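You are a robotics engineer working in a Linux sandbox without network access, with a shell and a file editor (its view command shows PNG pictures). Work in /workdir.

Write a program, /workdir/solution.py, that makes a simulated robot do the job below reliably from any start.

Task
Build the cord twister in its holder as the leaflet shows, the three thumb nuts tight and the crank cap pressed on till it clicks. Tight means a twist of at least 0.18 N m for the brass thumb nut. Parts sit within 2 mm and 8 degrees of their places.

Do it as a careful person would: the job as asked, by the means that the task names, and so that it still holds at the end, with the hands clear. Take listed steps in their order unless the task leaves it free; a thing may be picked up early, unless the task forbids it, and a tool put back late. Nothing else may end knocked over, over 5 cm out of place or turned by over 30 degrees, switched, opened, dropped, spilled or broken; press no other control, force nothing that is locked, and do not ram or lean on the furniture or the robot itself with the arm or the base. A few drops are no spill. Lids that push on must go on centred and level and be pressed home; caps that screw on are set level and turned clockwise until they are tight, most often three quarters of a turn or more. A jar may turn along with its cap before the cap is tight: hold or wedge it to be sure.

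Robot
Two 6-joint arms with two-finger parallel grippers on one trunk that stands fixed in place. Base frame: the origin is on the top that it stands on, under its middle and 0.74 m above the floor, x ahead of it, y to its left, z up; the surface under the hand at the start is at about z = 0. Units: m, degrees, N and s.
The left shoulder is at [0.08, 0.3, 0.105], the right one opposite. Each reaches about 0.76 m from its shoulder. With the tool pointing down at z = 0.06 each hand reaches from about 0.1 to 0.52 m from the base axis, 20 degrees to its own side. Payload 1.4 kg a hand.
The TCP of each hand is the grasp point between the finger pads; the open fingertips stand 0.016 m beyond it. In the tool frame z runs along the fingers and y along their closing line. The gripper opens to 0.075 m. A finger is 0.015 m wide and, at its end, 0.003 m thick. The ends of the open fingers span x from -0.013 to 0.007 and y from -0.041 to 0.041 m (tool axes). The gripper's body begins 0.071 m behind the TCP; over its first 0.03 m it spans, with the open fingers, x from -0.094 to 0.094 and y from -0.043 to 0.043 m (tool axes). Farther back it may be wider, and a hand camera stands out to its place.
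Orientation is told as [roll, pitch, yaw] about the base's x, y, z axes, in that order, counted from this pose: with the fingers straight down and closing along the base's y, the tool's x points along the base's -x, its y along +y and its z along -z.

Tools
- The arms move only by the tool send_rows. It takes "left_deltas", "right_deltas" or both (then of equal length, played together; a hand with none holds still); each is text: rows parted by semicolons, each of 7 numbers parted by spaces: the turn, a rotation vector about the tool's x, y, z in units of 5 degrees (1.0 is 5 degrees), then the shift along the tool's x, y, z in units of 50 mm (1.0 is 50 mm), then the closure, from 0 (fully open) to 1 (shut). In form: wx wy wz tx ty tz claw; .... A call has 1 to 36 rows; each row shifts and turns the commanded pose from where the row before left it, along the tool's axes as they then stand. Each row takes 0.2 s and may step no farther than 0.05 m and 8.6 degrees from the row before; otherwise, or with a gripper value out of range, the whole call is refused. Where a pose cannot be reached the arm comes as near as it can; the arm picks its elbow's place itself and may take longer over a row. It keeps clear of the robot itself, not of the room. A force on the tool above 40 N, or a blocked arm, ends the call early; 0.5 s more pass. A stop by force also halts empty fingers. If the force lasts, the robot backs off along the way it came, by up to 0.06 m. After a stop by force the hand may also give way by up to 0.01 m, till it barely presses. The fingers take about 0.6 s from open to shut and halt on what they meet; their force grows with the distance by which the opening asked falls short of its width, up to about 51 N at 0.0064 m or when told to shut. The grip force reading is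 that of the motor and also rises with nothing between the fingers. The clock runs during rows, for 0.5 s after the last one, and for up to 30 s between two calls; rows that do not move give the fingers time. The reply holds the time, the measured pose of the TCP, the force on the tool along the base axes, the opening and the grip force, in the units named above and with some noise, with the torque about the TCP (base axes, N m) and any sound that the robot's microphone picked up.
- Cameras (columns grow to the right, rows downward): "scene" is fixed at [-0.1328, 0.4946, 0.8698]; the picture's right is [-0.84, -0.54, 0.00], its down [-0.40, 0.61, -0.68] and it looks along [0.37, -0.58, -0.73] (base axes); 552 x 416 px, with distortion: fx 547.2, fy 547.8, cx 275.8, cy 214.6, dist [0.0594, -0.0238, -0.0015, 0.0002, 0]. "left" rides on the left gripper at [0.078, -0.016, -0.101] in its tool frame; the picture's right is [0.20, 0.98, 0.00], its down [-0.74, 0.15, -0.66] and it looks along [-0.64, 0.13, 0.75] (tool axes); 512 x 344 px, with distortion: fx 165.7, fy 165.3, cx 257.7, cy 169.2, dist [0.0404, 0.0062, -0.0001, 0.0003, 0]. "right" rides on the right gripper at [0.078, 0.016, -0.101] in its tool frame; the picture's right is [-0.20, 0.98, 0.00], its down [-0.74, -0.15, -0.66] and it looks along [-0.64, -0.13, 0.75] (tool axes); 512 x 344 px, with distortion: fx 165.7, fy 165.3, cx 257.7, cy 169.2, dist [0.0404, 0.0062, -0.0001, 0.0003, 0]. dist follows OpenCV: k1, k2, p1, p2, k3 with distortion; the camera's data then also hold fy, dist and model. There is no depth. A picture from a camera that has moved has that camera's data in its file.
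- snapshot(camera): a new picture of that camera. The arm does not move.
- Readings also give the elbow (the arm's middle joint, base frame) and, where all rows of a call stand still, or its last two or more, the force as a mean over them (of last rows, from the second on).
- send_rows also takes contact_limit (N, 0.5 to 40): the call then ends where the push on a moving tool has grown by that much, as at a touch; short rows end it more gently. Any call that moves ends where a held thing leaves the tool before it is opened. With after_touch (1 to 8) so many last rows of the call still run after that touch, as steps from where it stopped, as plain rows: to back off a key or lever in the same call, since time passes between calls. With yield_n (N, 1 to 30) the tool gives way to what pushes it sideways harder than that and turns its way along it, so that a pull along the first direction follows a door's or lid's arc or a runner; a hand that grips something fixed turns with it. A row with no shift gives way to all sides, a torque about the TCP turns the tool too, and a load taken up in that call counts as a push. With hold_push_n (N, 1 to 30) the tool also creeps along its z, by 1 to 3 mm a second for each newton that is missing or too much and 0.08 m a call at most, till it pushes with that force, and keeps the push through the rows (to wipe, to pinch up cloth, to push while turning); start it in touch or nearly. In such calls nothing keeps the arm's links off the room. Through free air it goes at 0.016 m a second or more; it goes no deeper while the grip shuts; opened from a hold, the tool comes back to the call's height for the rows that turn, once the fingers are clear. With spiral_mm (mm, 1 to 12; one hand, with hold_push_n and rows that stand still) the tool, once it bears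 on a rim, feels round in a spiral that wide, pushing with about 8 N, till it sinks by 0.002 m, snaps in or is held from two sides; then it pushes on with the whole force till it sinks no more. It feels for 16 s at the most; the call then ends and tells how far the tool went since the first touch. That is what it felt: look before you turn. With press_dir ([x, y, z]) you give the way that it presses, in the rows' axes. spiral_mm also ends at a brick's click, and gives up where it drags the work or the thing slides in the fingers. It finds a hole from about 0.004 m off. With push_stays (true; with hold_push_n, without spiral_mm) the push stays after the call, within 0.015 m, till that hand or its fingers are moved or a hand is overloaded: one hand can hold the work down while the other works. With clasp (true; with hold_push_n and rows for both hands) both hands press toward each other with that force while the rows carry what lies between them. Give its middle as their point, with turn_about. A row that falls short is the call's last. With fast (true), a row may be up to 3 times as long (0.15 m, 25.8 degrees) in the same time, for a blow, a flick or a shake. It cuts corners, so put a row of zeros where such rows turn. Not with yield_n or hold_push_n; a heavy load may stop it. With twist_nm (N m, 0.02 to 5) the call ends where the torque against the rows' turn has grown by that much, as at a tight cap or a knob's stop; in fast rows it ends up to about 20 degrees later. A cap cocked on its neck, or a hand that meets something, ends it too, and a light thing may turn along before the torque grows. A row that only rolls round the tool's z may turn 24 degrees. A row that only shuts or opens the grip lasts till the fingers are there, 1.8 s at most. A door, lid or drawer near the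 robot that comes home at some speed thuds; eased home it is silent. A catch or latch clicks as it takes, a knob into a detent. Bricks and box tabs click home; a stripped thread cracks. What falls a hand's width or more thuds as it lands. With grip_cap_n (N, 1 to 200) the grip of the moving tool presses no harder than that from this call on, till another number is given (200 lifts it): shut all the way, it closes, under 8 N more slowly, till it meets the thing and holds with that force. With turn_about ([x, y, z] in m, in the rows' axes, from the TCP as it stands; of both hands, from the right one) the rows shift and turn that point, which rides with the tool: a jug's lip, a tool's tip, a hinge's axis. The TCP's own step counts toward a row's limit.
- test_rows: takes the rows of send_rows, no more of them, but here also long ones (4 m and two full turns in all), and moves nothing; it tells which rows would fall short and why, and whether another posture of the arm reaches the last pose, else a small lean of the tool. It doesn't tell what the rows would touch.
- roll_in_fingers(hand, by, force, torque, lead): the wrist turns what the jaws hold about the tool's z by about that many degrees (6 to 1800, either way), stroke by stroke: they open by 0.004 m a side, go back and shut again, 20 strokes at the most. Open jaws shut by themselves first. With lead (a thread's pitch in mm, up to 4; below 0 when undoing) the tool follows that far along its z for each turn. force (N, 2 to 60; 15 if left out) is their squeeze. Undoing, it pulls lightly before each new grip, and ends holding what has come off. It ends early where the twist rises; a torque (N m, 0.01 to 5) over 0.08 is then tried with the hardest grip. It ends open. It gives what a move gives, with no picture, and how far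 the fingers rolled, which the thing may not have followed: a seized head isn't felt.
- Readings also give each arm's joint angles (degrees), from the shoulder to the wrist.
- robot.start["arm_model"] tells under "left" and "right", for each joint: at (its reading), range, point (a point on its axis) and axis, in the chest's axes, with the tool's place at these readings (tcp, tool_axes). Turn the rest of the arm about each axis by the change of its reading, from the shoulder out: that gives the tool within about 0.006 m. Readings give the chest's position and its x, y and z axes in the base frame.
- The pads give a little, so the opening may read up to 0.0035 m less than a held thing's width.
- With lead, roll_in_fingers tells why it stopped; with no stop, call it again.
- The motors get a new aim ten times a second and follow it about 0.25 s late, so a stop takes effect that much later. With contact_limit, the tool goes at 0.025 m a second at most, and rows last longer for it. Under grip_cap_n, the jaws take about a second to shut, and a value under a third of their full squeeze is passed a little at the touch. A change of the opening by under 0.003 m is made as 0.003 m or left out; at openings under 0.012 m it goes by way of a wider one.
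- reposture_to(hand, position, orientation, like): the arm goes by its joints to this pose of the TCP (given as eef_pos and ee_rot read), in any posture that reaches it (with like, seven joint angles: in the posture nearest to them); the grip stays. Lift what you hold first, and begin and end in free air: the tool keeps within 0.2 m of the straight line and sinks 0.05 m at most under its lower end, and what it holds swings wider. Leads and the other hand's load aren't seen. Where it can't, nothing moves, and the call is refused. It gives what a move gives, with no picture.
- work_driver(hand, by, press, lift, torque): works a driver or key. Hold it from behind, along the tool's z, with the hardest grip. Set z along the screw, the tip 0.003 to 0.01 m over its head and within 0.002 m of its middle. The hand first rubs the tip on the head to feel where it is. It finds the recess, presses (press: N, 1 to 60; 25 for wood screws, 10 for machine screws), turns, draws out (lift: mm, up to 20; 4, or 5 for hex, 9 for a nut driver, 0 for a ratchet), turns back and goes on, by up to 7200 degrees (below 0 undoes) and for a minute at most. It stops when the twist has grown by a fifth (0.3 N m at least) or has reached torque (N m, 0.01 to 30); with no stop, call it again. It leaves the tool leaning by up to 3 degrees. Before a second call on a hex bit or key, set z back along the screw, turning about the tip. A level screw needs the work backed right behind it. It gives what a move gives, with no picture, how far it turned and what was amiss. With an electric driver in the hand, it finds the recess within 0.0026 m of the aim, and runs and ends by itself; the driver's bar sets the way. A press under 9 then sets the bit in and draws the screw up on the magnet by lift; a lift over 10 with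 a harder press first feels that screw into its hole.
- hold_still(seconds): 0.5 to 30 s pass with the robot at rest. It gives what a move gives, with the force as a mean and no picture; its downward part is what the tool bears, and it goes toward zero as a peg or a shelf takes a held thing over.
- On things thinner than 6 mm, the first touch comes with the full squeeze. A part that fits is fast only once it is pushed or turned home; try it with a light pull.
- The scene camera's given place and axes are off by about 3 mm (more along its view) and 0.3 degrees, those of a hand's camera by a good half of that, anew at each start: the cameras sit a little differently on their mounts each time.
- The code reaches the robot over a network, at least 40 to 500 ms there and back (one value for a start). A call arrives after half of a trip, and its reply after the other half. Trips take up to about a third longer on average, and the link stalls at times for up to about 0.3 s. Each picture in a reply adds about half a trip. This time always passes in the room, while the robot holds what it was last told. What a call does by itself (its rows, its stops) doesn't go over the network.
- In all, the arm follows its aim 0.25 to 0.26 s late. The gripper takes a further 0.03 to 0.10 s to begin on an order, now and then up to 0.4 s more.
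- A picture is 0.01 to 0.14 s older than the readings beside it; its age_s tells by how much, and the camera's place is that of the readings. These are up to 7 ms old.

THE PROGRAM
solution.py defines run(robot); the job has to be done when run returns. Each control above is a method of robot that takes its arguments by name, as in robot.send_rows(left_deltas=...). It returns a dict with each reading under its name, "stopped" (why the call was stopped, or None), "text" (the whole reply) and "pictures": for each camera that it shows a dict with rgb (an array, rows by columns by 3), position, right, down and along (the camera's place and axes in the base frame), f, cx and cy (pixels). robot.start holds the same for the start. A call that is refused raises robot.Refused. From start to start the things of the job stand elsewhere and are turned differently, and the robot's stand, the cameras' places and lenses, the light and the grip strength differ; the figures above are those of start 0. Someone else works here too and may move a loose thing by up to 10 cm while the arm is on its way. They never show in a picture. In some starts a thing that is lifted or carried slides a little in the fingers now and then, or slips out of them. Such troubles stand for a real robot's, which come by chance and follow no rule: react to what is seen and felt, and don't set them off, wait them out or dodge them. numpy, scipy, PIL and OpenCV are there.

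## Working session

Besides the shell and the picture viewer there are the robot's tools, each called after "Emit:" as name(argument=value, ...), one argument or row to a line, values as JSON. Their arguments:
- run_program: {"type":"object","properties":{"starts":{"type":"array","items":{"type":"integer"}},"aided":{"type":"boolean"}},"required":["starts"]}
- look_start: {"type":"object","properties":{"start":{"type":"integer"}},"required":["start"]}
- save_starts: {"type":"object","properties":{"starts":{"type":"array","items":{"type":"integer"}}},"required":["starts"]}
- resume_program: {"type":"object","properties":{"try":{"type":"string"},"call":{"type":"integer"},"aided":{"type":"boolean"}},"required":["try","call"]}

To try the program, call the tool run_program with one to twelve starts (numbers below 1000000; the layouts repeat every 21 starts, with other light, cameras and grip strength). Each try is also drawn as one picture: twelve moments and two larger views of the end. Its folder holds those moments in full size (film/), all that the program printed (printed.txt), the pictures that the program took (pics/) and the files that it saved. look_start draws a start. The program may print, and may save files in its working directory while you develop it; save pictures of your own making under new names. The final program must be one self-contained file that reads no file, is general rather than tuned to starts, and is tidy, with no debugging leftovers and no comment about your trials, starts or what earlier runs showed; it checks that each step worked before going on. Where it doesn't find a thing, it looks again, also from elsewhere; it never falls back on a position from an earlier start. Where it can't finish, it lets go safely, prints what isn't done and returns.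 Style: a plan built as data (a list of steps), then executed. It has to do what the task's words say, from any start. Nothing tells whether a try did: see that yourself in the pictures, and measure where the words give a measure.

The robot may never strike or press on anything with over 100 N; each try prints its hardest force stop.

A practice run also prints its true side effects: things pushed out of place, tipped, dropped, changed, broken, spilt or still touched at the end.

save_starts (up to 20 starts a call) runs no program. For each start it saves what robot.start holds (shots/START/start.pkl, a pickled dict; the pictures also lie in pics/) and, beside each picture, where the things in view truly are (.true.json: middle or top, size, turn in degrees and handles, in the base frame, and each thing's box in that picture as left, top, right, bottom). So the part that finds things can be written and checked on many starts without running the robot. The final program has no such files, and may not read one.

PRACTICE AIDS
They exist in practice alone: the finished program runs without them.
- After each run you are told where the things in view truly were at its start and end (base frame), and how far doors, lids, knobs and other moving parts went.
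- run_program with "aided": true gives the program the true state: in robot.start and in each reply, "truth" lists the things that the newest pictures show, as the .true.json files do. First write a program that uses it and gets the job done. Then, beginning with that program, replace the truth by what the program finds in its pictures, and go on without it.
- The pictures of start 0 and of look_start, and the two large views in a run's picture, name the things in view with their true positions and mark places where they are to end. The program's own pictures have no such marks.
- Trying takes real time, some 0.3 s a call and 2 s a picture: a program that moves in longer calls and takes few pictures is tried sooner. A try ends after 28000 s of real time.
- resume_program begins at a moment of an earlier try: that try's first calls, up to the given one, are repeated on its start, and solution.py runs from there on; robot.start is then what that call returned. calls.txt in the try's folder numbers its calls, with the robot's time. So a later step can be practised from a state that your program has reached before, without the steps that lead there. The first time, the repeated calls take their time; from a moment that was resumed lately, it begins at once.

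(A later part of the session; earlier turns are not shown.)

```bash
cd /workdir; cat src/d_shapes.py src/e_arm.py src/g_paddle.py
```

```text
# ---------------------------------------------------------------- keeping clear of things

WORLD = np.eye(4)


def block(frame, x, y, z, radius=0):
    """A solid given by its ranges (mm) in a frame, grown sideways by a radius."""
    ranges = np.array([x, y, z], float) * MM
    back = inverse(frame @ pose(position=ranges.mean(1)))
    return np.concatenate([back[:3].ravel(), np.ptp(ranges, axis=1) / 2, [radius * MM]])


def post(frame, radius, z, at=(0, 0)):
    return block(frame, [at[0]] * 2, [at[1]] * 2, z, radius)


def rod(a, b, radius):
    return post(pose(shortest_turn(UP, b - a), a), radius, (-radius / 2, norm(b - a) / MM + radius / 2))


def solid_depth(solids, local):
    x, y, z = (np.abs(local[k]) - solids[..., 12 + k] for k in range(3))
    side = np.sqrt(np.maximum(x, 0) ** 2 + np.maximum(y, 0) ** 2) + np.minimum(np.maximum(x, y), 0) - solids[..., 15]
    return np.sqrt(np.maximum(side, 0) ** 2 + np.maximum(z, 0) ** 2) + np.minimum(np.maximum(side, z), 0)


def signed_distance(solids, points):
    """Distances of points (..., 3) from each of the solids; negative inside."""
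    solids, points = np.reshape(solids, (-1, 16)).astype(np.float32), np.asarray(points, np.float32)
    flat = points.reshape(-1, 3)
    local = [flat @ solids[:, 4 * k:4 * k + 3].T + solids[:, 4 * k + 3] for k in range(3)]
    return solid_depth(solids, local).reshape(points.shape[:-1] + (len(solids),))


class Cloud:
    """Points on a moving body, each with the room that it wants around it."""

    FAR = 0.03

    def __init__(self, points, pads=0.0):
        rows = np.c_[points, np.broadcast_to(pads, len(points))]
        rows = np.resize(rows, (32 * -(-len(rows) // 32), 4))
        rows = rows[spatial.cKDTree(rows[:, :3], leafsize=4).indices].reshape(32, -1, 4).astype(np.float32)
        self.points, self.pads = rows[..., :3], rows[..., 3]
        nearest = norm(self.points - self.points.mean(1, keepdims=True)).argmin(1)
        self.middles = self.points[np.arange(32), nearest]
        self.radii = (norm(self.points - self.middles[:, None]) + self.pads).max(1)

    def clearance(self, poses, solids):
        """The least distance to the solids at each pose, up to FAR."""
        poses, solids = np.reshape(poses, (-1, 4, 4)).astype(np.float32), np.reshape(solids, (-1, 16)).astype(np.float32)
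        least = np.full(len(poses), self.FAR)
        for first in range(0, len(poses), 64):
            some = poses[first:first + 64]
            rough = signed_distance(solids, place(some, self.middles))
            bound = rough.min((1, 2), initial=self.FAR)
            which, group, solid = np.nonzero(rough - self.radii[:, None] < bound[:, None, None])
            frames = solids[solid, :12].reshape(-1, 3, 4) @ some[which]
            local = frames[..., :3] @ self.points[group].transpose(0, 2, 1) + frames[..., 3:]
            fine = solid_depth(solids[solid, None], local.transpose(1, 0, 2)) - self.pads[group]
            np.minimum.at(least, first + which, fine.min(1, initial=self.FAR))
        return least


def frustum(first, second):
    """Corners (2, 2, 2, 3) between two level rectangles, each given as z, x range and y range in mm."""
    return np.array([[[(x, y, z) for y in ys] for x in xs] for z, xs, ys in (first, second)], float) * MM


def skin(corners, spacing):
    """Points on the faces of a frustum."""
    counts = [2 + int(norm(np.diff(corners, axis=k)).max() / (spacing * MM)) for k in range(3)]
    blends = [np.linspace((1, 0), (0, 1), count) for count in counts]
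    points = np.einsum("ia,jb,kc,abcx->ijkx", *blends, corners)
    outer = np.ones(counts, bool)
    outer[1:-1, 1:-1, 1:-1] = False
    return points[outer]


FINGER = ((16, -6.5, 7.5, 2.5), (-1, -17.5, 8, 4.5), (-12, -27, 8, 6.5), (-29, -37, 8, 13),
          (-41, -52, 8.5, 18), (-53, -96, 9, 24), (-70, -96, 9, 26))
OPEN = 0.075


def hand_pieces(opening, sign):
    """The hand as frustums in the tool frame, each with its sampling step (mm)."""
    half, pieces = opening / 2 / MM, []
    for side in (1, -1):
        levels = [(z, (back, front), (side * half, side * (half + thick))) for z, back, front, thick in FINGER]
        pieces += [(frustum(a, b), step) for a, b, step in zip(levels, levels[1:], (4, 4, 6, 8, 12, 14))]
    for x, y, z in (((-98, 12), (-46, 46), (-92, -60)), ((-76, -12), (-32, 32), (-205, -92)),
                    ((58, 96), (16 * sign - 20, 16 * sign + 20), (-124, -84)), ((-12, 70), (-12, 20), (-135, -100))):
        pieces.append((frustum((z[0], x, y), (z[1], x, y)), 16))
    return pieces


@functools.lru_cache(maxsize=None)
def hand_cloud(opening_mm, sign):
    skins = [(skin(corners, step), (step - 4) * 0.4 * MM) for corners, step in hand_pieces(opening_mm * MM, sign)]
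    return Cloud(*joined([(points, np.full(len(points), pad)) for points, pad in skins]))


def cover_up(view, outlines, margin):
    """Marks the pixels behind convex point sets as showing nothing of the table."""
    mask = np.zeros(view.open.shape, np.uint8)
    for points in outlines:
        ahead = points[view.local(points)[:, 2] > 0.012]
        if len(ahead) > 2:
            cv2.fillConvexPoly(mask, cv2.convexHull(np.rint(view.project(ahead)).astype(np.int32)), 1)
    view.open &= cv2.dilate(mask, np.ones((2 * margin + 1,) * 2, np.uint8)) == 0


def first_hits(solids, eye, points):
    """Where the sight lines to points first enter each solid: 0 at the eye, 1 at the point, else infinite."""
    solids = np.reshape(solids, (-1, 16))
    frames, radius = solids[:, :12].reshape(-1, 3, 4), solids[:, 15]
    start = frames[:, :, :3] @ eye + frames[:, :, 3]
    way = ((points - eye) @ frames[:, :, :3].reshape(-1, 3).T).reshape(len(points), len(solids), 3) + 1e-12
    spread = (solids[:, 12:15] + radius[:, None] * (1, 1, 0)) / np.abs(way)
    enter, leave = (-start / way - spread).max(-1), (-start / way + spread).min(-1)
    square = dot(way[..., :2], way[..., :2])
    middle = -dot(start[:, :2], way[..., :2]) / square
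    outer = norm(solids[:, 12:14]) + radius
    half = np.sqrt(np.maximum(middle ** 2 - (dot(start[:, :2], start[:, :2]) - outer ** 2) / square, 0))
    enter, leave = np.maximum(enter, middle - half), np.minimum(leave, middle + half)
    return np.where((enter < leave) & (enter > 0), enter, np.inf)


def in_sight(solids, eye, points, depth=0.3 * MM):
    """Whether no solid lies more than a small depth before the points."""
    return (1 - first_hits(solids, eye, points).min(1, initial=np.inf)) * norm(points - eye) < depth


def hand_solids(tool, opening, sign):
    ranges = [np.stack([corners.min((0, 1, 2)), corners.max((0, 1, 2))], 1) for corners, _ in hand_pieces(opening, sign)]
    return [block(tool, *(sides / MM)) for sides in ranges]


def segment_gap(points, a, b):
    """Distances of points (n, k, 3) from segments (n, 3)."""
    way, offset = (b - a)[:, None], points - a[:, None]
    return norm(offset - way * np.clip(dot(offset, way) / dot(way, way), 0, 1)[..., None])


def carried(solids, frames):
    """Solids of a body, carried to one or many poses."""
    moved = solids[:, :12].reshape(-1, 3, 4) @ inverse(frames)[..., None, :, :]
    moved = moved.reshape(moved.shape[:-2] + (12,))
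    return np.concatenate([moved, np.broadcast_to(solids[:, 12:], moved.shape[:-1] + (4,))], -1)


# ---------------------------------------------------------------- moving an arm

class Trouble(Exception):
    """Something went otherwise than planned; the step may be tried again."""


class Unfinished(Exception):
    """The job cannot go on."""


ROW_SHIFT, ROW_TURN = 0.05, 5 * DEG
STIFFNESS = np.array([80.0, 80, 80, 10, 10, 10])


def between(a, b, shift=0.01, angle=4 * DEG):
    """Poses on the straight way from a to b, without a."""
    step = difference(b, a)
    count = max(1, math.ceil(norm(step[:3]) / shift), math.ceil(norm(step[3:]) / angle))
    return np.array([nudged(a, step * (k + 1) / count) for k in range(count)])


def joint_steps(a, b, angle=3 * DEG):
    return np.linspace(a, b, 2 + int(np.abs(b - a).max() / angle))[1:]


class Arm(Body):
    """An arm's readings, the pose it was last told to take, and its basic moves."""

    def __init__(self, robot, side):
        super().__init__(side, robot.start)
        self.limits[2, 0] = 25 * DEG
        self.robot, self.claw, self.trim, self.held = robot, 0.0, np.zeros(3), None
        self.random, self.clicked = np.random.default_rng(1), False
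        self.note(robot.start)
        self.command = self.read

    def note(self, reply):
        self.read = self.read_pose(reply)
        self.q = self.told_joints(self.read)
        self.opening = reply[self.side + "_opening"]
        self.twist = reply[self.side + "_ft_torque"][2]
        self.clicked |= any(sound in line for line in reply["text"].split("\n") if "heard" in line for sound in ("snap", "click"))
        self.reply = reply

    @property
    def tool(self):
        return self.true_pose(self.q)

    def play(self, told_poses, **options):
        """Sends poses, in the terms of the readings, as rows. Gives why it stopped early, if it did."""
        told_poses = [told for ends in zip([self.command, *told_poses], told_poses) for told in between(*ends, 0.048, 8.4 * DEG)]
        for first in range(0, len(told_poses), 36):
            rows = []
            for told in told_poses[first:first + 36]:
                step = inverse(self.command) @ told
                rows.append([*turn_vector(step[:3, :3]) / ROW_TURN, *step[:3, 3] / ROW_SHIFT, self.claw])
                self.command = told
            text = ";".join(" ".join(f"{value:.5f}" for value in row) for row in rows)
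            self.note(self.robot.send_rows(**{self.side + "_deltas": text}, **options))
            if self.reply["stopped"] or "out of reach" in self.reply["text"]:
                self.command = self.read
                return self.reply["stopped"] or "out of reach"
        return None

    def move(self, told_poses):
        stopped = self.play(told_poses)
        if stopped:
            raise Trouble(f"the {self.side} arm was stopped: {stopped}")

    def follow(self, corners, solids=None, load=None, rest=0):
        """Moves through joint positions, the slower the nearer things are, since the arm cuts corners."""
        told = [self.command]
        for a, b in zip([self.told_joints(self.command), *corners], corners):
            q = joint_steps(a, b, 0.25 * DEG)
            room = np.full(len(q), Cloud.FAR) if solids is None else np.repeat(self.clearance(q[::8], solids, load=load), 8)
            paces = np.maximum(ndimage.minimum_filter1d(room, 33) / Cloud.FAR, 0.55) ** 2
            fine = self.told_pose(q)
            for here, beyond, pace in zip(fine, fine[1:], paces):
                step = difference(beyond, told[-1])
                if norm(step[:3]) > 0.042 * pace or norm(step[3:]) > 8 * DEG * math.sqrt(pace):
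                    told.append(here)
            told.append(fine[-1])
        self.move(told[1:] + told[-1:] * rest)
        self.trim = np.zeros(3)

    def travel(self, goal, solids, load=None, rest=0):
        self.follow(self.route(goal, solids, load), solids, load, rest)

    def aim(self, tool, push=(0, 0, 0), point=(0, 0, 0), twist=0.0):
        """The pose to ask for so that the soft joints rest at a true pose while a point of the tool pushes and twists."""
        q = self.joints(shifted(tool, self.trim))
        points, axes, told = joint_axes(q)
        q = q + dot(axes, np.cross(place(told, point) - points, push) + twist * UP) / STIFFNESS
        if self.slack(q) < 0:
            raise Trouble(f"out of the {self.side} arm's reach")
        return self.told_pose(q)

    def glide(self, tool, stride=8 * MM, rest=0, **load):
        """Moves straight to a true pose."""
        goal = self.aim(tool, **load)
        self.move([*between(self.command, goal, stride), *[goal] * rest])

    def settle(self, tool, within=0.8 * MM, point=(0, 0, 0), tries=3):
        """Moves to a true pose and makes up for the joints' friction until a point of the tool is there."""
        self.glide(tool, rest=1)
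        for _ in range(tries):
            miss = place(tool, point) - place(self.tool, point)
            if norm(miss) < within:
                break
            self.trim = self.trim + 0.7 * miss
            self.glide(tool)

    def set_jaws(self, opening, **options):
        self.claw = 1 - min(opening, OPEN) / OPEN
        return self.play([self.command], **options)

    def look(self):
        view = View(self.robot.snapshot(camera=self.side)["pictures"][self.side], self)
        view.q, view.pose = self.q, self.mount
        cover_up(view, [skin(corners, 10) for corners, _ in hand_pieces(self.opening, self.sign)[:-2]], 4)
        view.pose = self.camera(self.q)
        return view

    def solids(self):
        tool, (shoulder, elbow, pitch, cross) = self.true_chain(self.q)
        return hand_solids(tool, self.opening, self.sign) + [rod(shoulder, elbow, 50), rod(elbow, pitch, 50), rod(pitch, cross, 45)]

    def clearance(self, q, solids, opening=None, load=None):
        """The room around the arm, its hand and a load (a cloud in the tool frame) at joint positions."""
        q = np.reshape(q, (-1, 6))
        tool, centres = self.true_chain(q)
        hand = hand_cloud(round((self.opening if opening is None else opening) / MM), self.sign)
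        shares = np.linspace(0, 1, 7)[:, None]
        links = np.concatenate([centres[:, k, None] * (1 - shares) + centres[:, k + 1, None] * shares for k in (1, 2)], 1)
        own = segment_gap(place(tool, hand.middles), centres[:, 0], centres[:, 1]) - hand.radii - 0.03
        own = np.where(own > 0, own + 12 * MM, own)
        room = [hand.clearance(tool, solids), signed_distance(solids, links).min((1, 2), initial=1) - 0.045, own.min(1, initial=1)]
        return np.min(room + ([load.clearance(tool, solids)] if load else []), 0)

    def effort(self, q, start=None):
        return norm((q - (self.q if start is None else start)) * (1.5, 1.5, 1.5, 1, 1, 0.6))

    def route(self, goal, solids, load=None):
        """Joint positions to pass on a clear way to a goal: straight if possible, else lifted or round about."""
        if self.slack(goal) < 0:
            raise Trouble(f"out of the {self.side} arm's reach")
        ends = np.array([self.q, goal])
        end_room = self.clearance(ends, solids, load=load)

        def clear(q):
            wanted = np.minimum(margin, (end_room - MM + 2.5 * margin * self.effort(q[:, None], ends)).min(1))
            return self.clearance(q, solids, load=load) >= wanted

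        lift = np.array([0, -1, 0, 0, 0, 0]) * DEG
        raised = self.joints(shifted(self.true_pose(ends)[:, None], np.array([[20], [45], [80]]) * MM * UP))
        lifted = np.concatenate([*raised, *(ends[:, None] + np.array([[6], [13], [22], [35]]) * lift)])
        for count, margin in ((0, 26 * MM), (50, 22 * MM), (50, 14 * MM), (200, 9 * MM)):
            draw = self.random.uniform(0, 1, (2, count, 1))
            stops = np.r_[lifted, ends[0] + (ends[1] - ends[0]) * draw[0] + 45 * lift * draw[1] + self.random.normal(0, 16 * DEG, (count, 6))]
            stops = stops[self.slack(stops) > DEG]
            stops = np.r_[ends, stops[clear(stops)]]
            costs, known = self.effort(stops[:, None], stops) ** (1 + count / 300) + 0.1, set()
            for _ in range(30 + count):
                before, way = sparse.csgraph.dijkstra(costs, indices=1, return_predecessors=True)[1], [0]
                while before[way[-1]] >= 0:
                    way.append(before[way[-1]])
                for a, b in set(zip(way, way[1:])) - known:
                    q = joint_steps(stops[a], stops[b], 2 * DEG)
                    if not all(clear(q[k::3]).all() for k in range(min(3, len(q)))):
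                        costs[a, b] = costs[b, a] = 0
                        break
                    known.add((a, b))
                else:
                    if len(way) > 1:
                        return stops[way[1:]]
                    break
        raise Trouble(f"no clear way for the {self.side} arm")

    def viewpoints(self, target, distances, elevations, count=4000):
        """Reachable joint positions from which the camera shows a point, clear of the fingers; and the eyes."""
        draw = self.random.uniform
        back = (axis_turn(2, draw(0, 2 * math.pi, count)) @ axis_turn(1, math.pi / 2 - np.radians(draw(*elevations, count))))
        off_middle = axis_turn(0, np.radians(draw(-30, -17, count))) @ axis_turn(1, np.radians(draw(-15, 15, count)))
        rotation = back @ TOOL_DOWN @ axis_turn(2, draw(0, 2 * math.pi, count)) @ off_middle
        eyes = target + back[:, :, 2] * draw(*distances, (count, 1))
        q = self.joints(pose(rotation, eyes) @ inverse(self.mount))
        reached = self.slack(q) > 4 * DEG
        return q[reached], eyes[reached]


# ---------------------------------------------------------------- the paddle and its holder

DECK, DECK_RADIUS = 59, 68
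BUSH_HOLES = 36 * heading(np.radians([0, 120, -120]))[:, :2]
STUDS = 52 * heading(np.radians([60, -60, 180]))[:, :2]
RACK_SPOTS = np.array([(15, 167, 44), (15, 222, 44)])
TABLE = block(WORLD, (-200, 900), (-900, 900), (-100, 0))
DECK_HOLES = [(at, 6) for at in BUSH_HOLES] + [((0, 0), 4.2)]


def mosaic(views, grid, channel):
    """The mean of a colour measure over the views that show each point of a grid."""
    total, count = np.zeros(grid.shape[:-1]), np.zeros(grid.shape[:-1])
    for view in views:
        pixels = view.project(grid)
        weight = view.shows(pixels) * (view.local(grid)[..., 2] > 0) / norm(grid - view.eye) ** 4
        total += weight * channel(sample(view.rgb, pixels))
        count += weight
    return (total / np.maximum(count, 1e-9)).astype(np.float32)


def find_paddle(views):
    """The paddle's frame, found as a light wooden disc with holes; and how well it matches."""
    step = 3 * MM
    patch = level_grid((-27 * step, 27.5 * step), (-27 * step, 27.5 * step), step) / MM
    best = -1, None
    for height in np.arange(DECK - 18, DECK + 19, 6) * MM:
        grid = level_grid((0.14, 0.56), (-0.5, 0.3), step, height)
        wood = mosaic(views, grid, lambda image: image[..., 0] - image[..., 2])
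        for yaw in np.radians(np.arange(-28, 29, 4)):
            at = (patch @ axis_turn(2, yaw))[..., :2]
            light = np.maximum(np.clip((DECK_RADIUS - norm(at)) / 4 + 0.5, 0, 1), (at[..., 0] < 0) & (np.abs(at[..., 1]) < 15))
            holes = sum(np.clip((radius - norm(at - middle)) / 4 + 0.5, 0, 1) for middle, radius in DECK_HOLES)
            match = cv2.matchTemplate(wood, (light - 2 * holes).astype(np.float32), cv2.TM_CCOEFF_NORMED)
            i, j = np.unravel_index(match.argmax(), match.shape)
            if match[i, j] > best[0]:
                best = match[i, j], flat_pose(*grid[i + 27, j + 27, :2], yaw, height - DECK * MM)
    return best[1], best[0]


def holder_solids(frame):
    legs = [block(frame @ flat_pose(0, 0, angle), (58, 79), (-9.5, 9.5), (10, 56)) for angle in np.radians([60, -60, 150, -150])]
    return legs + [block(frame, (-125, 90), (-85, 85), (0, 10)), block(frame, (-122, -100), (-26, 26), (10, DECK))]


def room_solids(frame):
    """The robot's own stand, the leaflets and the neighbouring kits."""
    leaflets = frame @ pose(axis_turn(1, 29 * DEG), (0.18, 0, 0))
    feet = [solid for y in (300, -300) for solid in (post(WORLD, 48, (0, 140), (60, y)), block(WORLD, (22, 98), (y - 102, y + 102), (0, 8)))]
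    return feet + [post(WORLD, 40, (0, 900)), post(WORLD, 65, (0, 45)),
                   block(leaflets, (0, 100), (-295, 228), (0, 400)), block(leaflets, (0, 100), (410, 900), (0, 400)),
                   block(frame, (-120, 160), (360, 460), (0, 8)), block(frame, (-120, 160), (367, 455), (0, 30)),
                   block(frame, (-110, 165), (476, 900), (0, 60)), block(frame, (-100, 150), (500, 900), (0, 170)),
                   block(frame, (-130, 300), (-900, -375), (0, 35)), block(frame, (170, 300), (-900, -400), (0, 400))]


def paddle_edges(frame):
    """Points and tangents of the edges of the paddle's top; the wood lies to their left."""
    rim = circle(DECK_RADIUS * MM, 90, (0, 0, DECK * MM))
    pieces = [[column[rim[0][:, 0] > -64 * MM] for column in rim]]
    for at, radius in DECK_HOLES:
        points, tangents = circle(radius * MM, 16, np.array([*at, DECK - 0.3]) * MM)
        pieces.append((points, -tangents))
    for side in (1, -1):
        pieces.append(polyline(np.array([(-72, 15 * side, DECK), (-112, 15 * side, DECK)])[::side] * MM, 5 * MM))
    points, tangents = joined(pieces)
    return place(frame, points), tangents @ frame[:3, :3].T


def paddle_equations(view, frame, solids, tolerance):
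    """Equations for a nudge of the view that puts the paddle's edges where the picture shows them."""
    points, tangents = paddle_edges(frame)
    seen = in_sight(solids, view.eye, points) & (view.local(points)[:, 2] > 0.03) & (norm(points - view.eye) < 0.36)
    seen &= view.shows(view.project(points))
    rows, misses, _ = edge_equations(view, points[seen], tangents[seen], tolerance, darkening)
    return np.c_[-rows, np.cross(rows, points[seen] - view.eye)], misses
```

```bash
cd /workdir; cat src/h_parts.py src/i_see.py
```

```text
# ---------------------------------------------------------------- the parts

BRASS, BLACK, CREAM, RED, GREEN, BROWN, WOOD, STEEL = range(8)
HOLE = -2


@dataclass(frozen=True)
class Piece:
    """A cylinder or, without a radius, a box of one colour; mm in the part's frame, z up as built."""

    colour: int
    z: tuple
    radius: float = 0
    x: tuple = (0, 0)
    y: tuple = (0, 0)
    teeth: int = 0

    def solid(self, frame):
        return block(frame, self.x, self.y, self.z, self.radius)

    @property
    def span(self):
        return self.radius + min(np.ptp(self.x), np.ptp(self.y)) / 2

    @property
    def bulk(self):
        """The piece as it looks: a gear's outline lies within its tips."""
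        return replace(self, radius=self.radius - 1.5) if self.teeth else self

    def edges(self, spacing):
        if self.radius:
            count = max(12, round(2 * math.pi * self.radius / spacing))
            return joined([circle(self.radius * MM, count, np.array([self.x[0], self.y[0], z]) * MM) for z in self.z])
        ring = [(self.x[i], self.y[j]) for i, j in ((0, 0), (1, 0), (1, 1), (0, 1), (0, 0))]
        lines = [[(*xy, z) for xy in ring] for z in self.z] + [[(*xy, z) for z in self.z] for xy in ring[1:]]
        return joined([polyline(np.array(line) * MM, spacing * MM) for line in lines])

    def flanks(self, eye):
        """The two straight lines that bound a cylinder as seen from an eye."""
        middle = np.array([self.x[0], self.y[0], 0]) * MM
        way = eye - middle
        angles = math.atan2(way[1], way[0]) + np.array([-1, 1]) * math.acos(min(1, self.radius * MM / norm(way[:2])))
        heights = np.arange(self.z[0] + 1, self.z[1] - 0.5, 2.0) * MM
        points = (middle + self.radius * MM * heading(angles)[:, None] + heights[:, None] * UP).reshape(-1, 3)
        return points, 0 * points + UP


@dataclass(frozen=True)
class Grip:
    """An upright stretch of a part that fingers can pinch (mm); a flat one only along the part's y."""

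    width: float
    z: tuple
    x: float = 0
    flat: bool = False
    dislike: float = 0
    lean: float = None


@dataclass(eq=False)
class Kind:
    """A kind of part: its pieces, its holes as (z, radius, x, y) on the end faces, and where to hold it."""

    name: str
    count: int
    pieces: tuple
    holes: tuple = ()
    grips: tuple = ()
    rests: tuple = (0, 90, 180)
    leans: tuple = (25, 50, 130)
    either_way_up: bool = False
    round: bool = True

    def __post_init__(self):
        self.height = max(piece.z[1] for piece in self.pieces) * MM
        self.stem = min(piece.z[1] for piece in self.pieces) * MM
        self.middle = self.height / 2 * UP
        self.colours = np.array([piece.colour for piece in self.pieces])
        self.lead = self.pieces[0]
        own = [piece for piece in self.pieces if piece.colour == self.lead.colour]
        self.heart = np.average([np.mean([piece.x, piece.y, piece.z], 1) for piece in own], 0,
                                [piece.span * np.ptp(piece.z) for piece in own]) * MM
        self.girth = norm(joined([piece.edges(2) for piece in own])[0] - self.heart).max() * 1.1 + 3 * MM
        self.bulk = np.array([piece.bulk.solid(WORLD) for piece in self.pieces])
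        self.rims = joined([piece.bulk.edges(2 + piece.span / 16) for piece in self.pieces])
        self.mouths = [circle(radius * MM, 12, np.array([x, y, z]) * MM) for z, radius, x, y in self.holes]
        levels = [replace(piece, z=(z, z)) for piece in self.pieces for z in np.linspace(*piece.z, 2 + int(np.ptp(piece.z) / 6))]
        self.points = np.unique(np.concatenate([level.edges(3 + level.span / 16)[0] for level in levels]), axis=0)
        self.size = norm(self.points - self.middle).max()

    def solids(self, frame):
        return [piece.solid(frame) for piece in self.pieces]

    def colour_along(self, eye, points):
        """The colour met on the way from an eye through points, all in the part's frame; -1 past the part."""
        hits = first_hits(self.bulk, eye, points)
        return np.where(np.isfinite(hits.min(1)), self.colours[hits.argmin(1)], -1)

    def outline(self, eye):
        """The edges in sight of an eye: points, tangents, and the colours to their left and right."""
        points, tangents = joined([self.rims] + [piece.bulk.flanks(eye) for piece in self.pieces if piece.radius])
        seen = in_sight(self.bulk, eye, points)
        points, tangents = points[seen], tangents[seen]
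        aside = 0.4 * MM * unit(np.cross(points - eye, tangents))
        sides = self.colour_along(eye, np.concatenate([points - aside, points + aside])).reshape(2, -1).T
        edges = [(points, tangents, sides)]
        for points, tangents in self.mouths:
            upward = points[0, 2] > 0
            if unit(eye - points[0])[2] * (1 if upward else -1) > 0.35:
                seen = in_sight(self.bulk, eye, points)
                edges.append((points[seen], tangents[seen] * (-1 if upward else 1), np.tile((self.colours[0], HOLE), (seen.sum(), 1))))
        return joined(edges)


BUSH = Kind("brass bush", 3, (Piece(BRASS, (8, 16.5), 8.3), Piece(BRASS, (0, 8), 5.6)),
            ((16.5, 3.2, 0, 0), (0, 3.2, 0, 0)), (Grip(17, (8, 16.5)),), (0, 71, 90, 180), (35, 130))
PINION = Kind("pinion spindle", 3, (Piece(CREAM, (36, 45.5), 14, teeth=12), Piece(CREAM, (45.5, 54.7), 6.6), Piece(STEEL, (0, 36), 2.8)),
              (), (Grip(28, (36, 45.5)), Grip(13.5, (45.5, 54.7), dislike=0.5)), (73, 90, 180), (0, 40, 115))
DRIVE = Kind("drive gear", 1, (Piece(RED, (17, 26.3), 26, teeth=24), Piece(RED, (26.3, 36), 7.3), Piece(RED, (8, 17), 7.3),
                               Piece(STEEL, (0, 8), 4), Piece(STEEL, (36, 59), 4.9), Piece(STEEL, (59, 70), 4.2), Piece(STEEL, (70, 80), 2.9)),
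             (), (Grip(10, (36, 59)),), (37,), (0, 110))
SPACER = Kind("spacer", 3, (Piece(BLACK, (0, 27.8), 6.8),), ((27.8, 3.3, 0, 0), (0, 3.3, 0, 0)), (Grip(14, (8, 28)),), (0, 90, 180), (35, 65), either_way_up=True)
COVER = Kind("gear cover", 1, (Piece(GREEN, (0, 5), 64), Piece(GREEN, (5, 19), 10.8)),
             ((19, 5.2, 0, 0), *((5, 3.4, *at) for at in STUDS)), (Grip(22, (5, 19), lean=-7.5),), (0,), (), round=False)
NUT = Kind("brass thumb nut", 3, (Piece(BRASS, (4, 14), 12.7), Piece(BRASS, (0, 4), 6.8)),
           ((14, 3.2, 0, 0), (0, 3.2, 0, 0)), (Grip(26, (4, 14)),))
CRANK = Kind("crank", 1, (Piece(BROWN, (12, 39.5), 7.5, (47, 47)), Piece(STEEL, (0, 12), x=(-9, 55.8), y=(-8.8, 8.8))), ((12, 4, 0, 0),),
             (Grip(18, (0, 12), 14, flat=True), Grip(18, (0, 12), 24, flat=True, dislike=0.3), Grip(15, (14, 39), 47, dislike=6)), (0,), (18, -18), round=False)
CAP = Kind("crank cap", 1, (Piece(BLACK, (0, 12.3), 7.9),), ((0, 3.1, 0, 0),), (Grip(16, (0, 12.3)),))
RACK = Kind("rack", 1, (Piece(WOOD, (0, 4), x=(-120, 145), y=(115, 275)), Piece(WOOD, (0, 14), x=(-120, -65), y=(115, 275)),
                        Piece(WOOD, (0, 44), x=(-10, 40), y=(115, 275)), Piece(WOOD, (0, 14), x=(88, 132), y=(173, 217))))
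TRAY = Kind("tray", 1, (Piece(WOOD, (0, 8), x=(-120, 165), y=(-275, -115)), *(Piece(WOOD, (8, 20), 2.5, (-45, -45), (y, y)) for y in (-140, -195, -250))))
PADDLE = Kind("paddle", 1, (Piece(WOOD, (50, DECK), DECK_RADIUS), Piece(WOOD, (50, DECK), x=(-130, -60), y=(-15, 15)),
                            *(Piece(STEEL, (DECK, 106), 3, (x, x), (y, y)) for x, y in STUDS)),
              tuple((DECK, radius, *at) for at, radius in DECK_HOLES), (Grip(30, (50, DECK), -84, flat=True),), (0,), (), round=False)
KINDS = (BUSH, PINION, DRIVE, SPACER, COVER, NUT, CRANK, CAP)


@dataclass(eq=False)
class Part:
    kind: Kind
    frame: np.ndarray
    score: float = 1.0
    seated: bool = False
    inspected: bool = False
    confirmed: bool = False

    @property
    def solids(self):
        return self.kind.solids(self.frame)

    @property
    def heart(self):
        return place(self.frame, self.kind.heart)


# ---------------------------------------------------------------- seeing the parts

def ramp(value, zero, one):
    return np.clip((value - zero) / (one - zero), 0, 1)


def likeness(rgb, white):
    """How much colours look like each of the parts' colours, from 0 to 1."""
    red, green, blue = np.moveaxis(rgb / white.astype(np.float32) + 0.03, -1, 0)
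    warm, yellow = np.log(red / green), np.log(green / blue)
    tan, lime = yellow + warm, yellow - warm
    return np.stack([ramp(yellow, 0.45, 0.7) * ramp(lime, 0.2, 0.35) * ramp(green, 0.08, 0.16),
                     ramp(green + 0.5 * tan.clip(0), 0.82, 0.22) * ramp(tan, 0.75, 0.45) * ramp(lime, 0.25, 0.15),
                     ramp(tan, 0.05, 0.11) * ramp(tan, 0.42, 0.3) * ramp(green, 0.3, 0.45) * ramp(lime, -0.04, 0.01),
                     ramp(warm, 0.55, 0.8), ramp(warm, -0.05, -0.13),
                     ramp(warm, 0.24, 0.38) * ramp(warm, 0.7, 0.55) * ramp(lime, 0.2, 0.08) * ramp(green, 0.75, 0.5),
                     ramp(tan, 0.15, 0.35) * ramp(lime, 0, 0.06), 0 * green], -1)


def edge_favour(view, sides):
    """Prefers edges that have the model's colours on the right sides."""
    rows, (left_colour, right_colour) = np.arange(len(sides)), sides.T

    def favour(left, right):
        change = likeness(left, view.white) - likeness(right, view.white)
        seen = np.maximum(change[rows, :, left_colour], -change[rows, :, right_colour])
        result = 0.15 + 0.85 * ramp(seen, 0.05, 0.5)
        result[((sides == STEEL) | (sides < 0)).all(1)] = 0.9
        result[(left_colour == right_colour) & (left_colour != STEEL)] = 0.6
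        darker = ramp(right.sum(-1) / (left.sum(-1) + 1), 0.95, 0.7)
        return np.where(right_colour[:, None] == HOLE, darker, result)
    return favour


def teeth_equations(kind, frame, view, points, tangents, outward):
    """Like edge_equations for a gear's rim, which lies where its colour is used up on average."""
    sight, radial = points - place(inverse(frame), view.eye), unit(points * (1, 1, 0))
    normals = unit(np.cross(sight, tangents)) * outward[:, None]
    smear = np.ptp(kind.lead.z) * np.abs(dot(sight, np.cross(UP, radial))) / (np.abs(sight[:, 2]) + 1e-6)
    inset = (2.4 * np.clip(1 - smear / 4.5, 0.2, 1) - 1.5) * dot(radial, normals)
    pixels = view.project(place(frame, points[:, None] + normals[:, None] * np.arange(-4, 4.1, 0.8)[:, None] * MM))
    like = likeness(sample(view.rgb, pixels), view.white)[..., kind.lead.colour]
    faded = (1.15 if kind.lead.colour == RED else 0.4) * norm(sight) / MM / view.focal[0]
    misses = (like.mean(1) - 0.5) * 8.8 + inset + faded
    support = view.shows(pixels).all(1) * np.clip(like[:, :2].mean(1) - like[:, -2:].mean(1), 0.05, 1)
    weight = np.sqrt(support) / 0.9
    return normals @ frame[:3, :3].T / MM * weight[:, None], misses * weight, support / (1 + (misses / 3) ** 2)


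def part_equations(kind, frame, view, solids, tolerance):
    """Edge equations of a part in a view, the points they hold for, and how much edge was found and sought."""
    local, tangents, sides = kind.outline(place(inverse(frame), view.eye))
    points, outward = place(frame, local), (sides[:, 0] >= 0) * 1.0 - (sides[:, 1] >= 0)
    toothed = (norm(local[:, :2]) > (kind.lead.radius - 2) * MM) & (kind.lead.teeth > 0)
    seen = view.shows(view.project(points)) & (view.local(points)[:, 2] > 0.02) & in_sight(view.blocks(solids), view.eye, points, 1.5 * MM)
    plain, toothed = np.flatnonzero(seen & ~toothed), np.flatnonzero(seen & toothed & (outward != 0))
    found = [edge_equations(view, points[plain], tangents[plain] @ frame[:3, :3].T, tolerance, edge_favour(view, sides[plain]))]
    if len(toothed):
        found.append(teeth_equations(kind, frame, view, local[toothed], tangents[toothed], outward[toothed]))
    (rows, misses, support), used = joined(found), np.r_[plain, toothed]
    outward[toothed] = 1
    weight = np.where(sides[used, 0] == sides[used, 1], 0.4, 1.0) * np.where((sides[used, 1] == HOLE) & (not kind.round), 1.5, 1)
    swell = outward[used] * norm(rows) * view.local(points[used])[:, 2] / view.focal[0]
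    found = support @ weight ** 2 + 0.25 * (~seen).sum(), weight @ weight + (~seen).sum()
    return np.c_[rows, swell] * weight[:, None], misses * weight, points[used], np.array(found)


def spread(shift, angle):
    return np.diag(np.r_[np.broadcast_to(shift, 3) * MM, np.broadcast_to(angle, 3) * DEG] ** 2)


def fit_edges(kind, frame, views, solids, tolerances, doubt=spread(8, 25)):
    """Moves a part until its edges lie on those in the views.

    Gives its frame, the share of its edges that were found, and the covariance of its heart's pose. Blur makes
    outlines swell or shrink a little, and several views never quite agree, so both are fitted too.
    """
    start = heart = frame @ pose(position=kind.heart)
    hold = np.diag(np.r_[np.full(7, 0.3), np.full(3 * len(views), 0.6 * MM if len(views) > 1 else 1e-6)] ** -2)
    hold[:6, :6] = np.linalg.inv(doubt)
    shifts = np.zeros((len(views), 3))
    for tolerance in tolerances:
        firm, push, found = hold.copy(), hold @ np.r_[difference(start, heart), 0, -shifts.ravel()], np.array([0, 1e-9])
        for k, view in enumerate(views):
            seen_at = shifted(heart, shifts[k]) @ pose(position=-kind.heart)
            rows, misses, points, share = part_equations(kind, seen_at, view, solids, tolerance)
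            own = np.kron(np.eye(len(views))[k], rows[:, :3])
            rows = np.c_[rows[:, :3], np.cross(points - heart[:3, 3], rows[:, :3]), rows[:, 3], own]
            firm, push, found = firm + rows.T @ rows, push + rows.T @ misses, found + share
        step = np.linalg.solve(firm, push)
        heart, shifts = nudged(heart, step[:6]), shifts + step[7:].reshape(-1, 3)
    return heart @ pose(position=-kind.heart), found[0] / found[1], np.linalg.inv(firm)[:6, :6]


def register(view, paddle, parts, solids):
    """Corrects where a view was taken from by the edges of the paddle and of the parts on it."""
    told, hold = view.pose, np.linalg.inv(2 * view.arm.doubt(view.q))
    for tolerance in (2.5, 1.6, 1, 0.6, 0.5):
        equations = [paddle_equations(view, paddle, view.blocks(solids), tolerance)]
        for part in parts:
            rows, misses, points, _ = part_equations(part.kind, part.frame, view, solids, tolerance)
            equations.append((np.c_[-rows[:, :3], np.cross(rows[:, :3], points - view.eye)], misses))
        rows, misses = joined(equations)
        view.pose = nudged(view.pose, np.linalg.solve(hold + rows.T @ rows, hold @ difference(told, view.pose) + rows.T @ misses))


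def colour_patch(view, middle, radius, colour, solids):
    """Points across the line of sight, how far each is hidden, and how much it has a colour that the rim has not."""
    steps = np.linspace(-1, 1, 21)
    across = np.stack(np.meshgrid(steps, steps, 0), -1).reshape(-1, 3)
    points = middle + radius * across @ shortest_turn(UP, middle - view.eye).T
    pixels, cover = view.project(points), first_hits(view.blocks(solids), view.eye, points).min(1)
    seen = view.shows(pixels) & (norm(across) < 1.05) & (cover > 1 - radius / norm(middle - view.eye))
    like, rim = likeness(sample(view.rgb, pixels[seen]), view.white)[:, colour], norm(across[seen]) > 0.85
    if rim.sum() > 8:
        floor = np.median(like[rim])
        like = ramp((like - floor) / max(np.percentile(like, 92) - floor, 0.3), 0.2, 0.6)
    return points[seen], cover[seen], like


def colour_overlap(kind, frames, views, solids):
    """For each frame, how well the part would cover just the patch of its colour in the views."""
    pieces, both, either = carried(kind.bulk, frames), np.zeros(len(frames)), 1e-9
    for view in views:
        points, cover, like = colour_patch(view, place(frames, kind.heart).mean(0), kind.girth, kind.lead.colour, solids)
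        hits = first_hits(pieces, view.eye, points).reshape(len(points), *pieces.shape[:2])
        met, own = hits.min(2) < cover[:, None] + 0.015, kind.colours[hits.argmin(2)] == kind.lead.colour
        both, either = both + like @ (met & own), either + (met & own).sum(0) + like @ ~met
    return both / either


def nearest_views(views, point, solids, count):
    """The closest views that show a point."""
    showing = [view for view in views if view.local(point)[2] > 0.03 and view.shows(view.project(point), 8)
               and in_sight(view.blocks(solids), view.eye, point[None], 4 * MM)[0]]
    return sorted(showing, key=lambda view: norm(view.eye - point))[:count]


def colour_votes(views, points, colours, solids, reach=0.4):
    """For each point, how much the views that show it agree that a patch of each colour is there."""
    total, count = np.zeros((len(points), len(colours))), np.zeros(len(points))
    for view in views:
        like = likeness(cv2.GaussianBlur(view.rgb.astype(np.float32), (0, 0), 0.8), view.white)
        like[..., CREAM] = cv2.erode(like[..., CREAM], np.ones((3, 3), np.uint8))
        for colour in (BLACK, CREAM, BROWN):
            like[..., colour] = cv2.morphologyEx(like[..., colour], cv2.MORPH_TOPHAT, np.ones((41, 41), np.uint8))
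        coarse = np.stack(np.meshgrid(*(np.arange(0, size + 5, 5) for size in view.size)), -1)
        free = first_hits(view.blocks(solids), view.eye, view.eye + view.rays(coarse).reshape(-1, 3)).min(1).clip(0, 1)
        near = np.flatnonzero((norm(points - view.eye) < reach) & (view.local(points)[:, 2] > 0.03))
        pixels, distance = view.project(points[near]), norm(points[near] - view.eye)
        weight = view.shows(pixels) * (distance < sample(free.reshape(coarse.shape[:2]), pixels / 5)) * np.minimum(1, 0.25 / distance) ** 3
        total[near] += weight[:, None] * sample(cv2.GaussianBlur(like, (0, 0), 1.5)[..., colours], pixels).reshape(len(near), len(colours))
        count[near] += weight
    return total / (count[:, None] + 1)


def colour_middle(point, colour, radius, views, solids):
    """Draws a point to the middle of the patches of a colour around it."""
    for _ in range(3):
        firm, push = 0.05 * np.eye(3), np.zeros(3)
        for view in views:
            points, _, like = colour_patch(view, point, radius, colour, solids)
            weight, sight = (len(points) / 350) ** 4 * min(1, like.sum() / 60), unit(point - view.eye)
            firm += weight * (np.eye(3) - np.outer(sight, sight))
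            push += weight * like @ (points - point) / (like.sum() + 1e-6)
        point = point + np.linalg.solve(firm, push)
    return point


def tilt_of(frame):
    return angle_between(frame[:3, 2], UP)


def postures(kind):
    """Ways in which a kind of part may lie about, in families that differ only by their heading."""
    tilts = [axis_turn(1, tilt * DEG) for tilt in kind.rests + kind.leans]
    tilts += [axis_turn(0, roll * DEG) for roll in (90, -90) if kind is CRANK]
    count = 25 if kind in (CRANK, PINION, COVER) else 12
    return [spins(1 if kind.round and abs(tilt[2, 2]) > 0.999 else count)[:, :3, :3] @ tilt for tilt in tilts]


def at_rest(kind, frame, solids):
    """The nearest frame in which a part would lie freely on the flat thing under it."""
    heart, axis = place(frame, kind.heart), frame[:3, 2]
    tilt = min(np.radians(kind.rests), key=lambda rest: abs(rest - tilt_of(frame)))
    rotation = shortest_turn(axis, math.cos(tilt) * UP + math.sin(tilt) * unit(axis * (1, 1, 0) + 1e-9 * EX)) @ frame[:3, :3]
    rested = pose(rotation, heart - rotation @ kind.heart)
    lowest = place(rested, kind.points)[:, 2].min()
    above = heart * (1, 1, 0) + max(heart[2] + 10 * MM, 20 * MM) * UP
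    return shifted(rested, (above[2] - min(first_hits(solids, above, above[None] - UP).min(), above[2]) - lowest) * UP)


def appraised(kind, frame, views, solids, tolerances, doubt=spread(8, 25)):
    """A loose part fitted to the views, with a score for its edges, its colours and its resting on something."""
    frame, edges, _ = fit_edges(kind, frame, views, solids, tolerances, doubt)
    gaps = signed_distance(solids, place(frame, kind.points)).min(1)
    gap = gaps.min()
    if kind in (BUSH, PINION, DRIVE) and tilt_of(frame) < 15 * DEG:
        gap = min(abs(gap), abs(gaps[kind.points[:, 2] >= kind.stem].min()))
    overlap = colour_overlap(kind, frame[None], views, solids)[0]
    return Part(kind, frame, (edges + overlap) / 2 * (0.4 + 0.6 * ramp(abs(gap), 9 * MM, MM)))


def recognise(kind, point, views, solids, tries=4):
    """The best fit of a kind of part to the patch of its colour at a point."""
    fits = [Part(kind, pose(position=point - kind.heart), 0)]
    if len(views) < 2:
        return fits[0]
    if kind is COVER:
        rested = at_rest(kind, pose(position=point), solids)
        point = place(fit_edges(kind, rested, views, solids, (8, 6, 4, 2.5), spread((20, 20, 2), 2))[0], kind.heart)
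    else:
        point = colour_middle(point, kind.lead.colour, kind.girth, views, solids)
    guesses = []
    for turns in postures(kind):
        frames = pose(turns, point - turns @ kind.heart)
        rough = colour_overlap(kind, frames, views[:4], solids)
        guesses += [(rough[k], frames[k]) for k in np.argsort(-rough)[:None if kind.size > 0.025 else 1] if rough[k] > 0.2]
    guesses.sort(key=lambda guess: -guess[0])
    if kind.size > 0.025:
        quick = [(rough, *fit_edges(kind, frame, views[:3], solids, (3, 1.5), spread(2, 10))) for rough, frame in guesses]
        guesses = sorted(((rough / 4 + edges, frame) for rough, frame, edges, _ in quick), key=lambda guess: -guess[0])
    for _, frame in guesses[:tries]:
        fits.append(appraised(kind, frame, views, solids, (2.5, 2, 1.5, 1, 0.6)))
        rested = at_rest(kind, fits[-1].frame, solids)
        if angle_between(rested[:3, 2], fits[-1].frame[:3, 2]) < 20 * DEG:
            fits.append(appraised(kind, rested, views, solids, (2, 1.5, 1, 0.6), spread((3, 3, 0.05), (0.05, 0.05, 10))))
            fits[-1].score += 0.02
    return max(fits, key=lambda fit: fit.score)


def open_end(frame, views, solids):
    """Above zero if the views show the cap's hole at the lower end of its frame, below zero if at the upper."""
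    total = 0
    for height, outward in ((0, -1), (CAP.height, 1)):
        middle = place(frame, height * UP)
        for view in views:
            facing = outward * frame[:3, 2] @ unit(view.eye - middle)
            rings = [view.project(place(frame, circle(radius * MM, 16, height * UP)[0])) for radius in (0.6, 1.6, 5.3)]
            if facing > 0.45 and view.shows(rings[2]).all() and in_sight(view.blocks(solids), view.eye, middle[None], MM)[0]:
                inner, rim = np.mean(sample(view.rgb, np.array(rings[:2]))), np.median(sample(view.rgb, rings[2]))
                total -= outward * facing * np.clip(math.log((rim + 5) / (inner + 5)) - 0.15, -0.15, 0.3) * min(1, 0.15 / norm(view.eye - middle)) ** 2
    return total


def identify(colour, point, views, solids):
    """The part of a colour that best explains what the views show at a point."""
    views = nearest_views(views, point, solids, 6)
    part = max((recognise(kind, point, views, solids) for kind in KINDS if kind.lead.colour == colour), key=lambda part: part.score)
    if part.kind is CAP and open_end(part.frame, views, solids) < 0:
        part.frame = part.frame @ pose(TOOL_DOWN, CAP.height * UP)
    return part


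def colour_leads(views, points, colours, solids, most=12):
    """The points at which the views agree best on each colour: (vote, colour, point), best first."""
    leads = []
    for colour, votes in zip(colours, colour_votes(views, points, colours, solids).T):
        radius = min(kind.girth for kind in KINDS if kind.lead.colour == colour)
        for _ in range(most):
            vote, point = votes.max(), points[votes.argmax()]
            if vote < 0.08:
                break
            peak = norm(points - point) < radius
            for _ in range(4):
                point = np.average(points, 0, (norm(points - point) < radius) * ramp(votes, 0.6 * vote, vote) + 1e-12)
            leads.append((vote, colour, point))
            votes[peak | (norm((points - point) * (1, 1, 0.5)) < radius + 5 * MM)] = 0
    return sorted(leads, key=lambda lead: -lead[0])


def lying_places(frame, solids, supports):
    """A grid of the points at which the heart of a loose part may be."""
    grid = place(frame, level_grid((-0.29, 0.3), (-0.37, 0.355), 4 * MM)).reshape(-1, 3)
    layers = (grid + height * MM * UP for height in range(6, 125, 6))
    near = (layer[signed_distance(supports, layer).min(1) < 31 * MM] for layer in layers)
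    return np.concatenate([layer[signed_distance(solids, layer).min(1) > 3 * MM] for layer in near])


def tooth_phase(kind, frame, views, solids):
    """The angle of one of a gear's teeth in its frame, and how clearly the teeth were seen."""
    gear, angles = kind.lead, np.arange(0, 2 * math.pi, 2 * math.pi / kind.lead.teeth / 12)
    total = 0
    for view in views:
        for inset in (1.0, 1.8, 2.6):
            points = place(frame, (heading(angles) * (gear.radius - inset) + gear.z[1] * UP) * MM)
            pixels = view.project(points)
            seen = (view.shows(pixels) & in_sight(np.r_[view.blocks(solids), kind.solids(frame)], view.eye, points, MM)).reshape(-1, 12).all(1)
            red, green, blue = np.log(sample(view.rgb, pixels) + 8).T
            waves = ((red - green if gear.colour == RED else 2 * blue - red) * np.exp(1j * gear.teeth * angles)).reshape(-1, 12).sum(1)
            total += (waves / (np.abs(waves) + 0.1))[seen].sum()
    return np.angle(total) / gear.teeth, abs(total) / (3 * gear.teeth * len(views))
```

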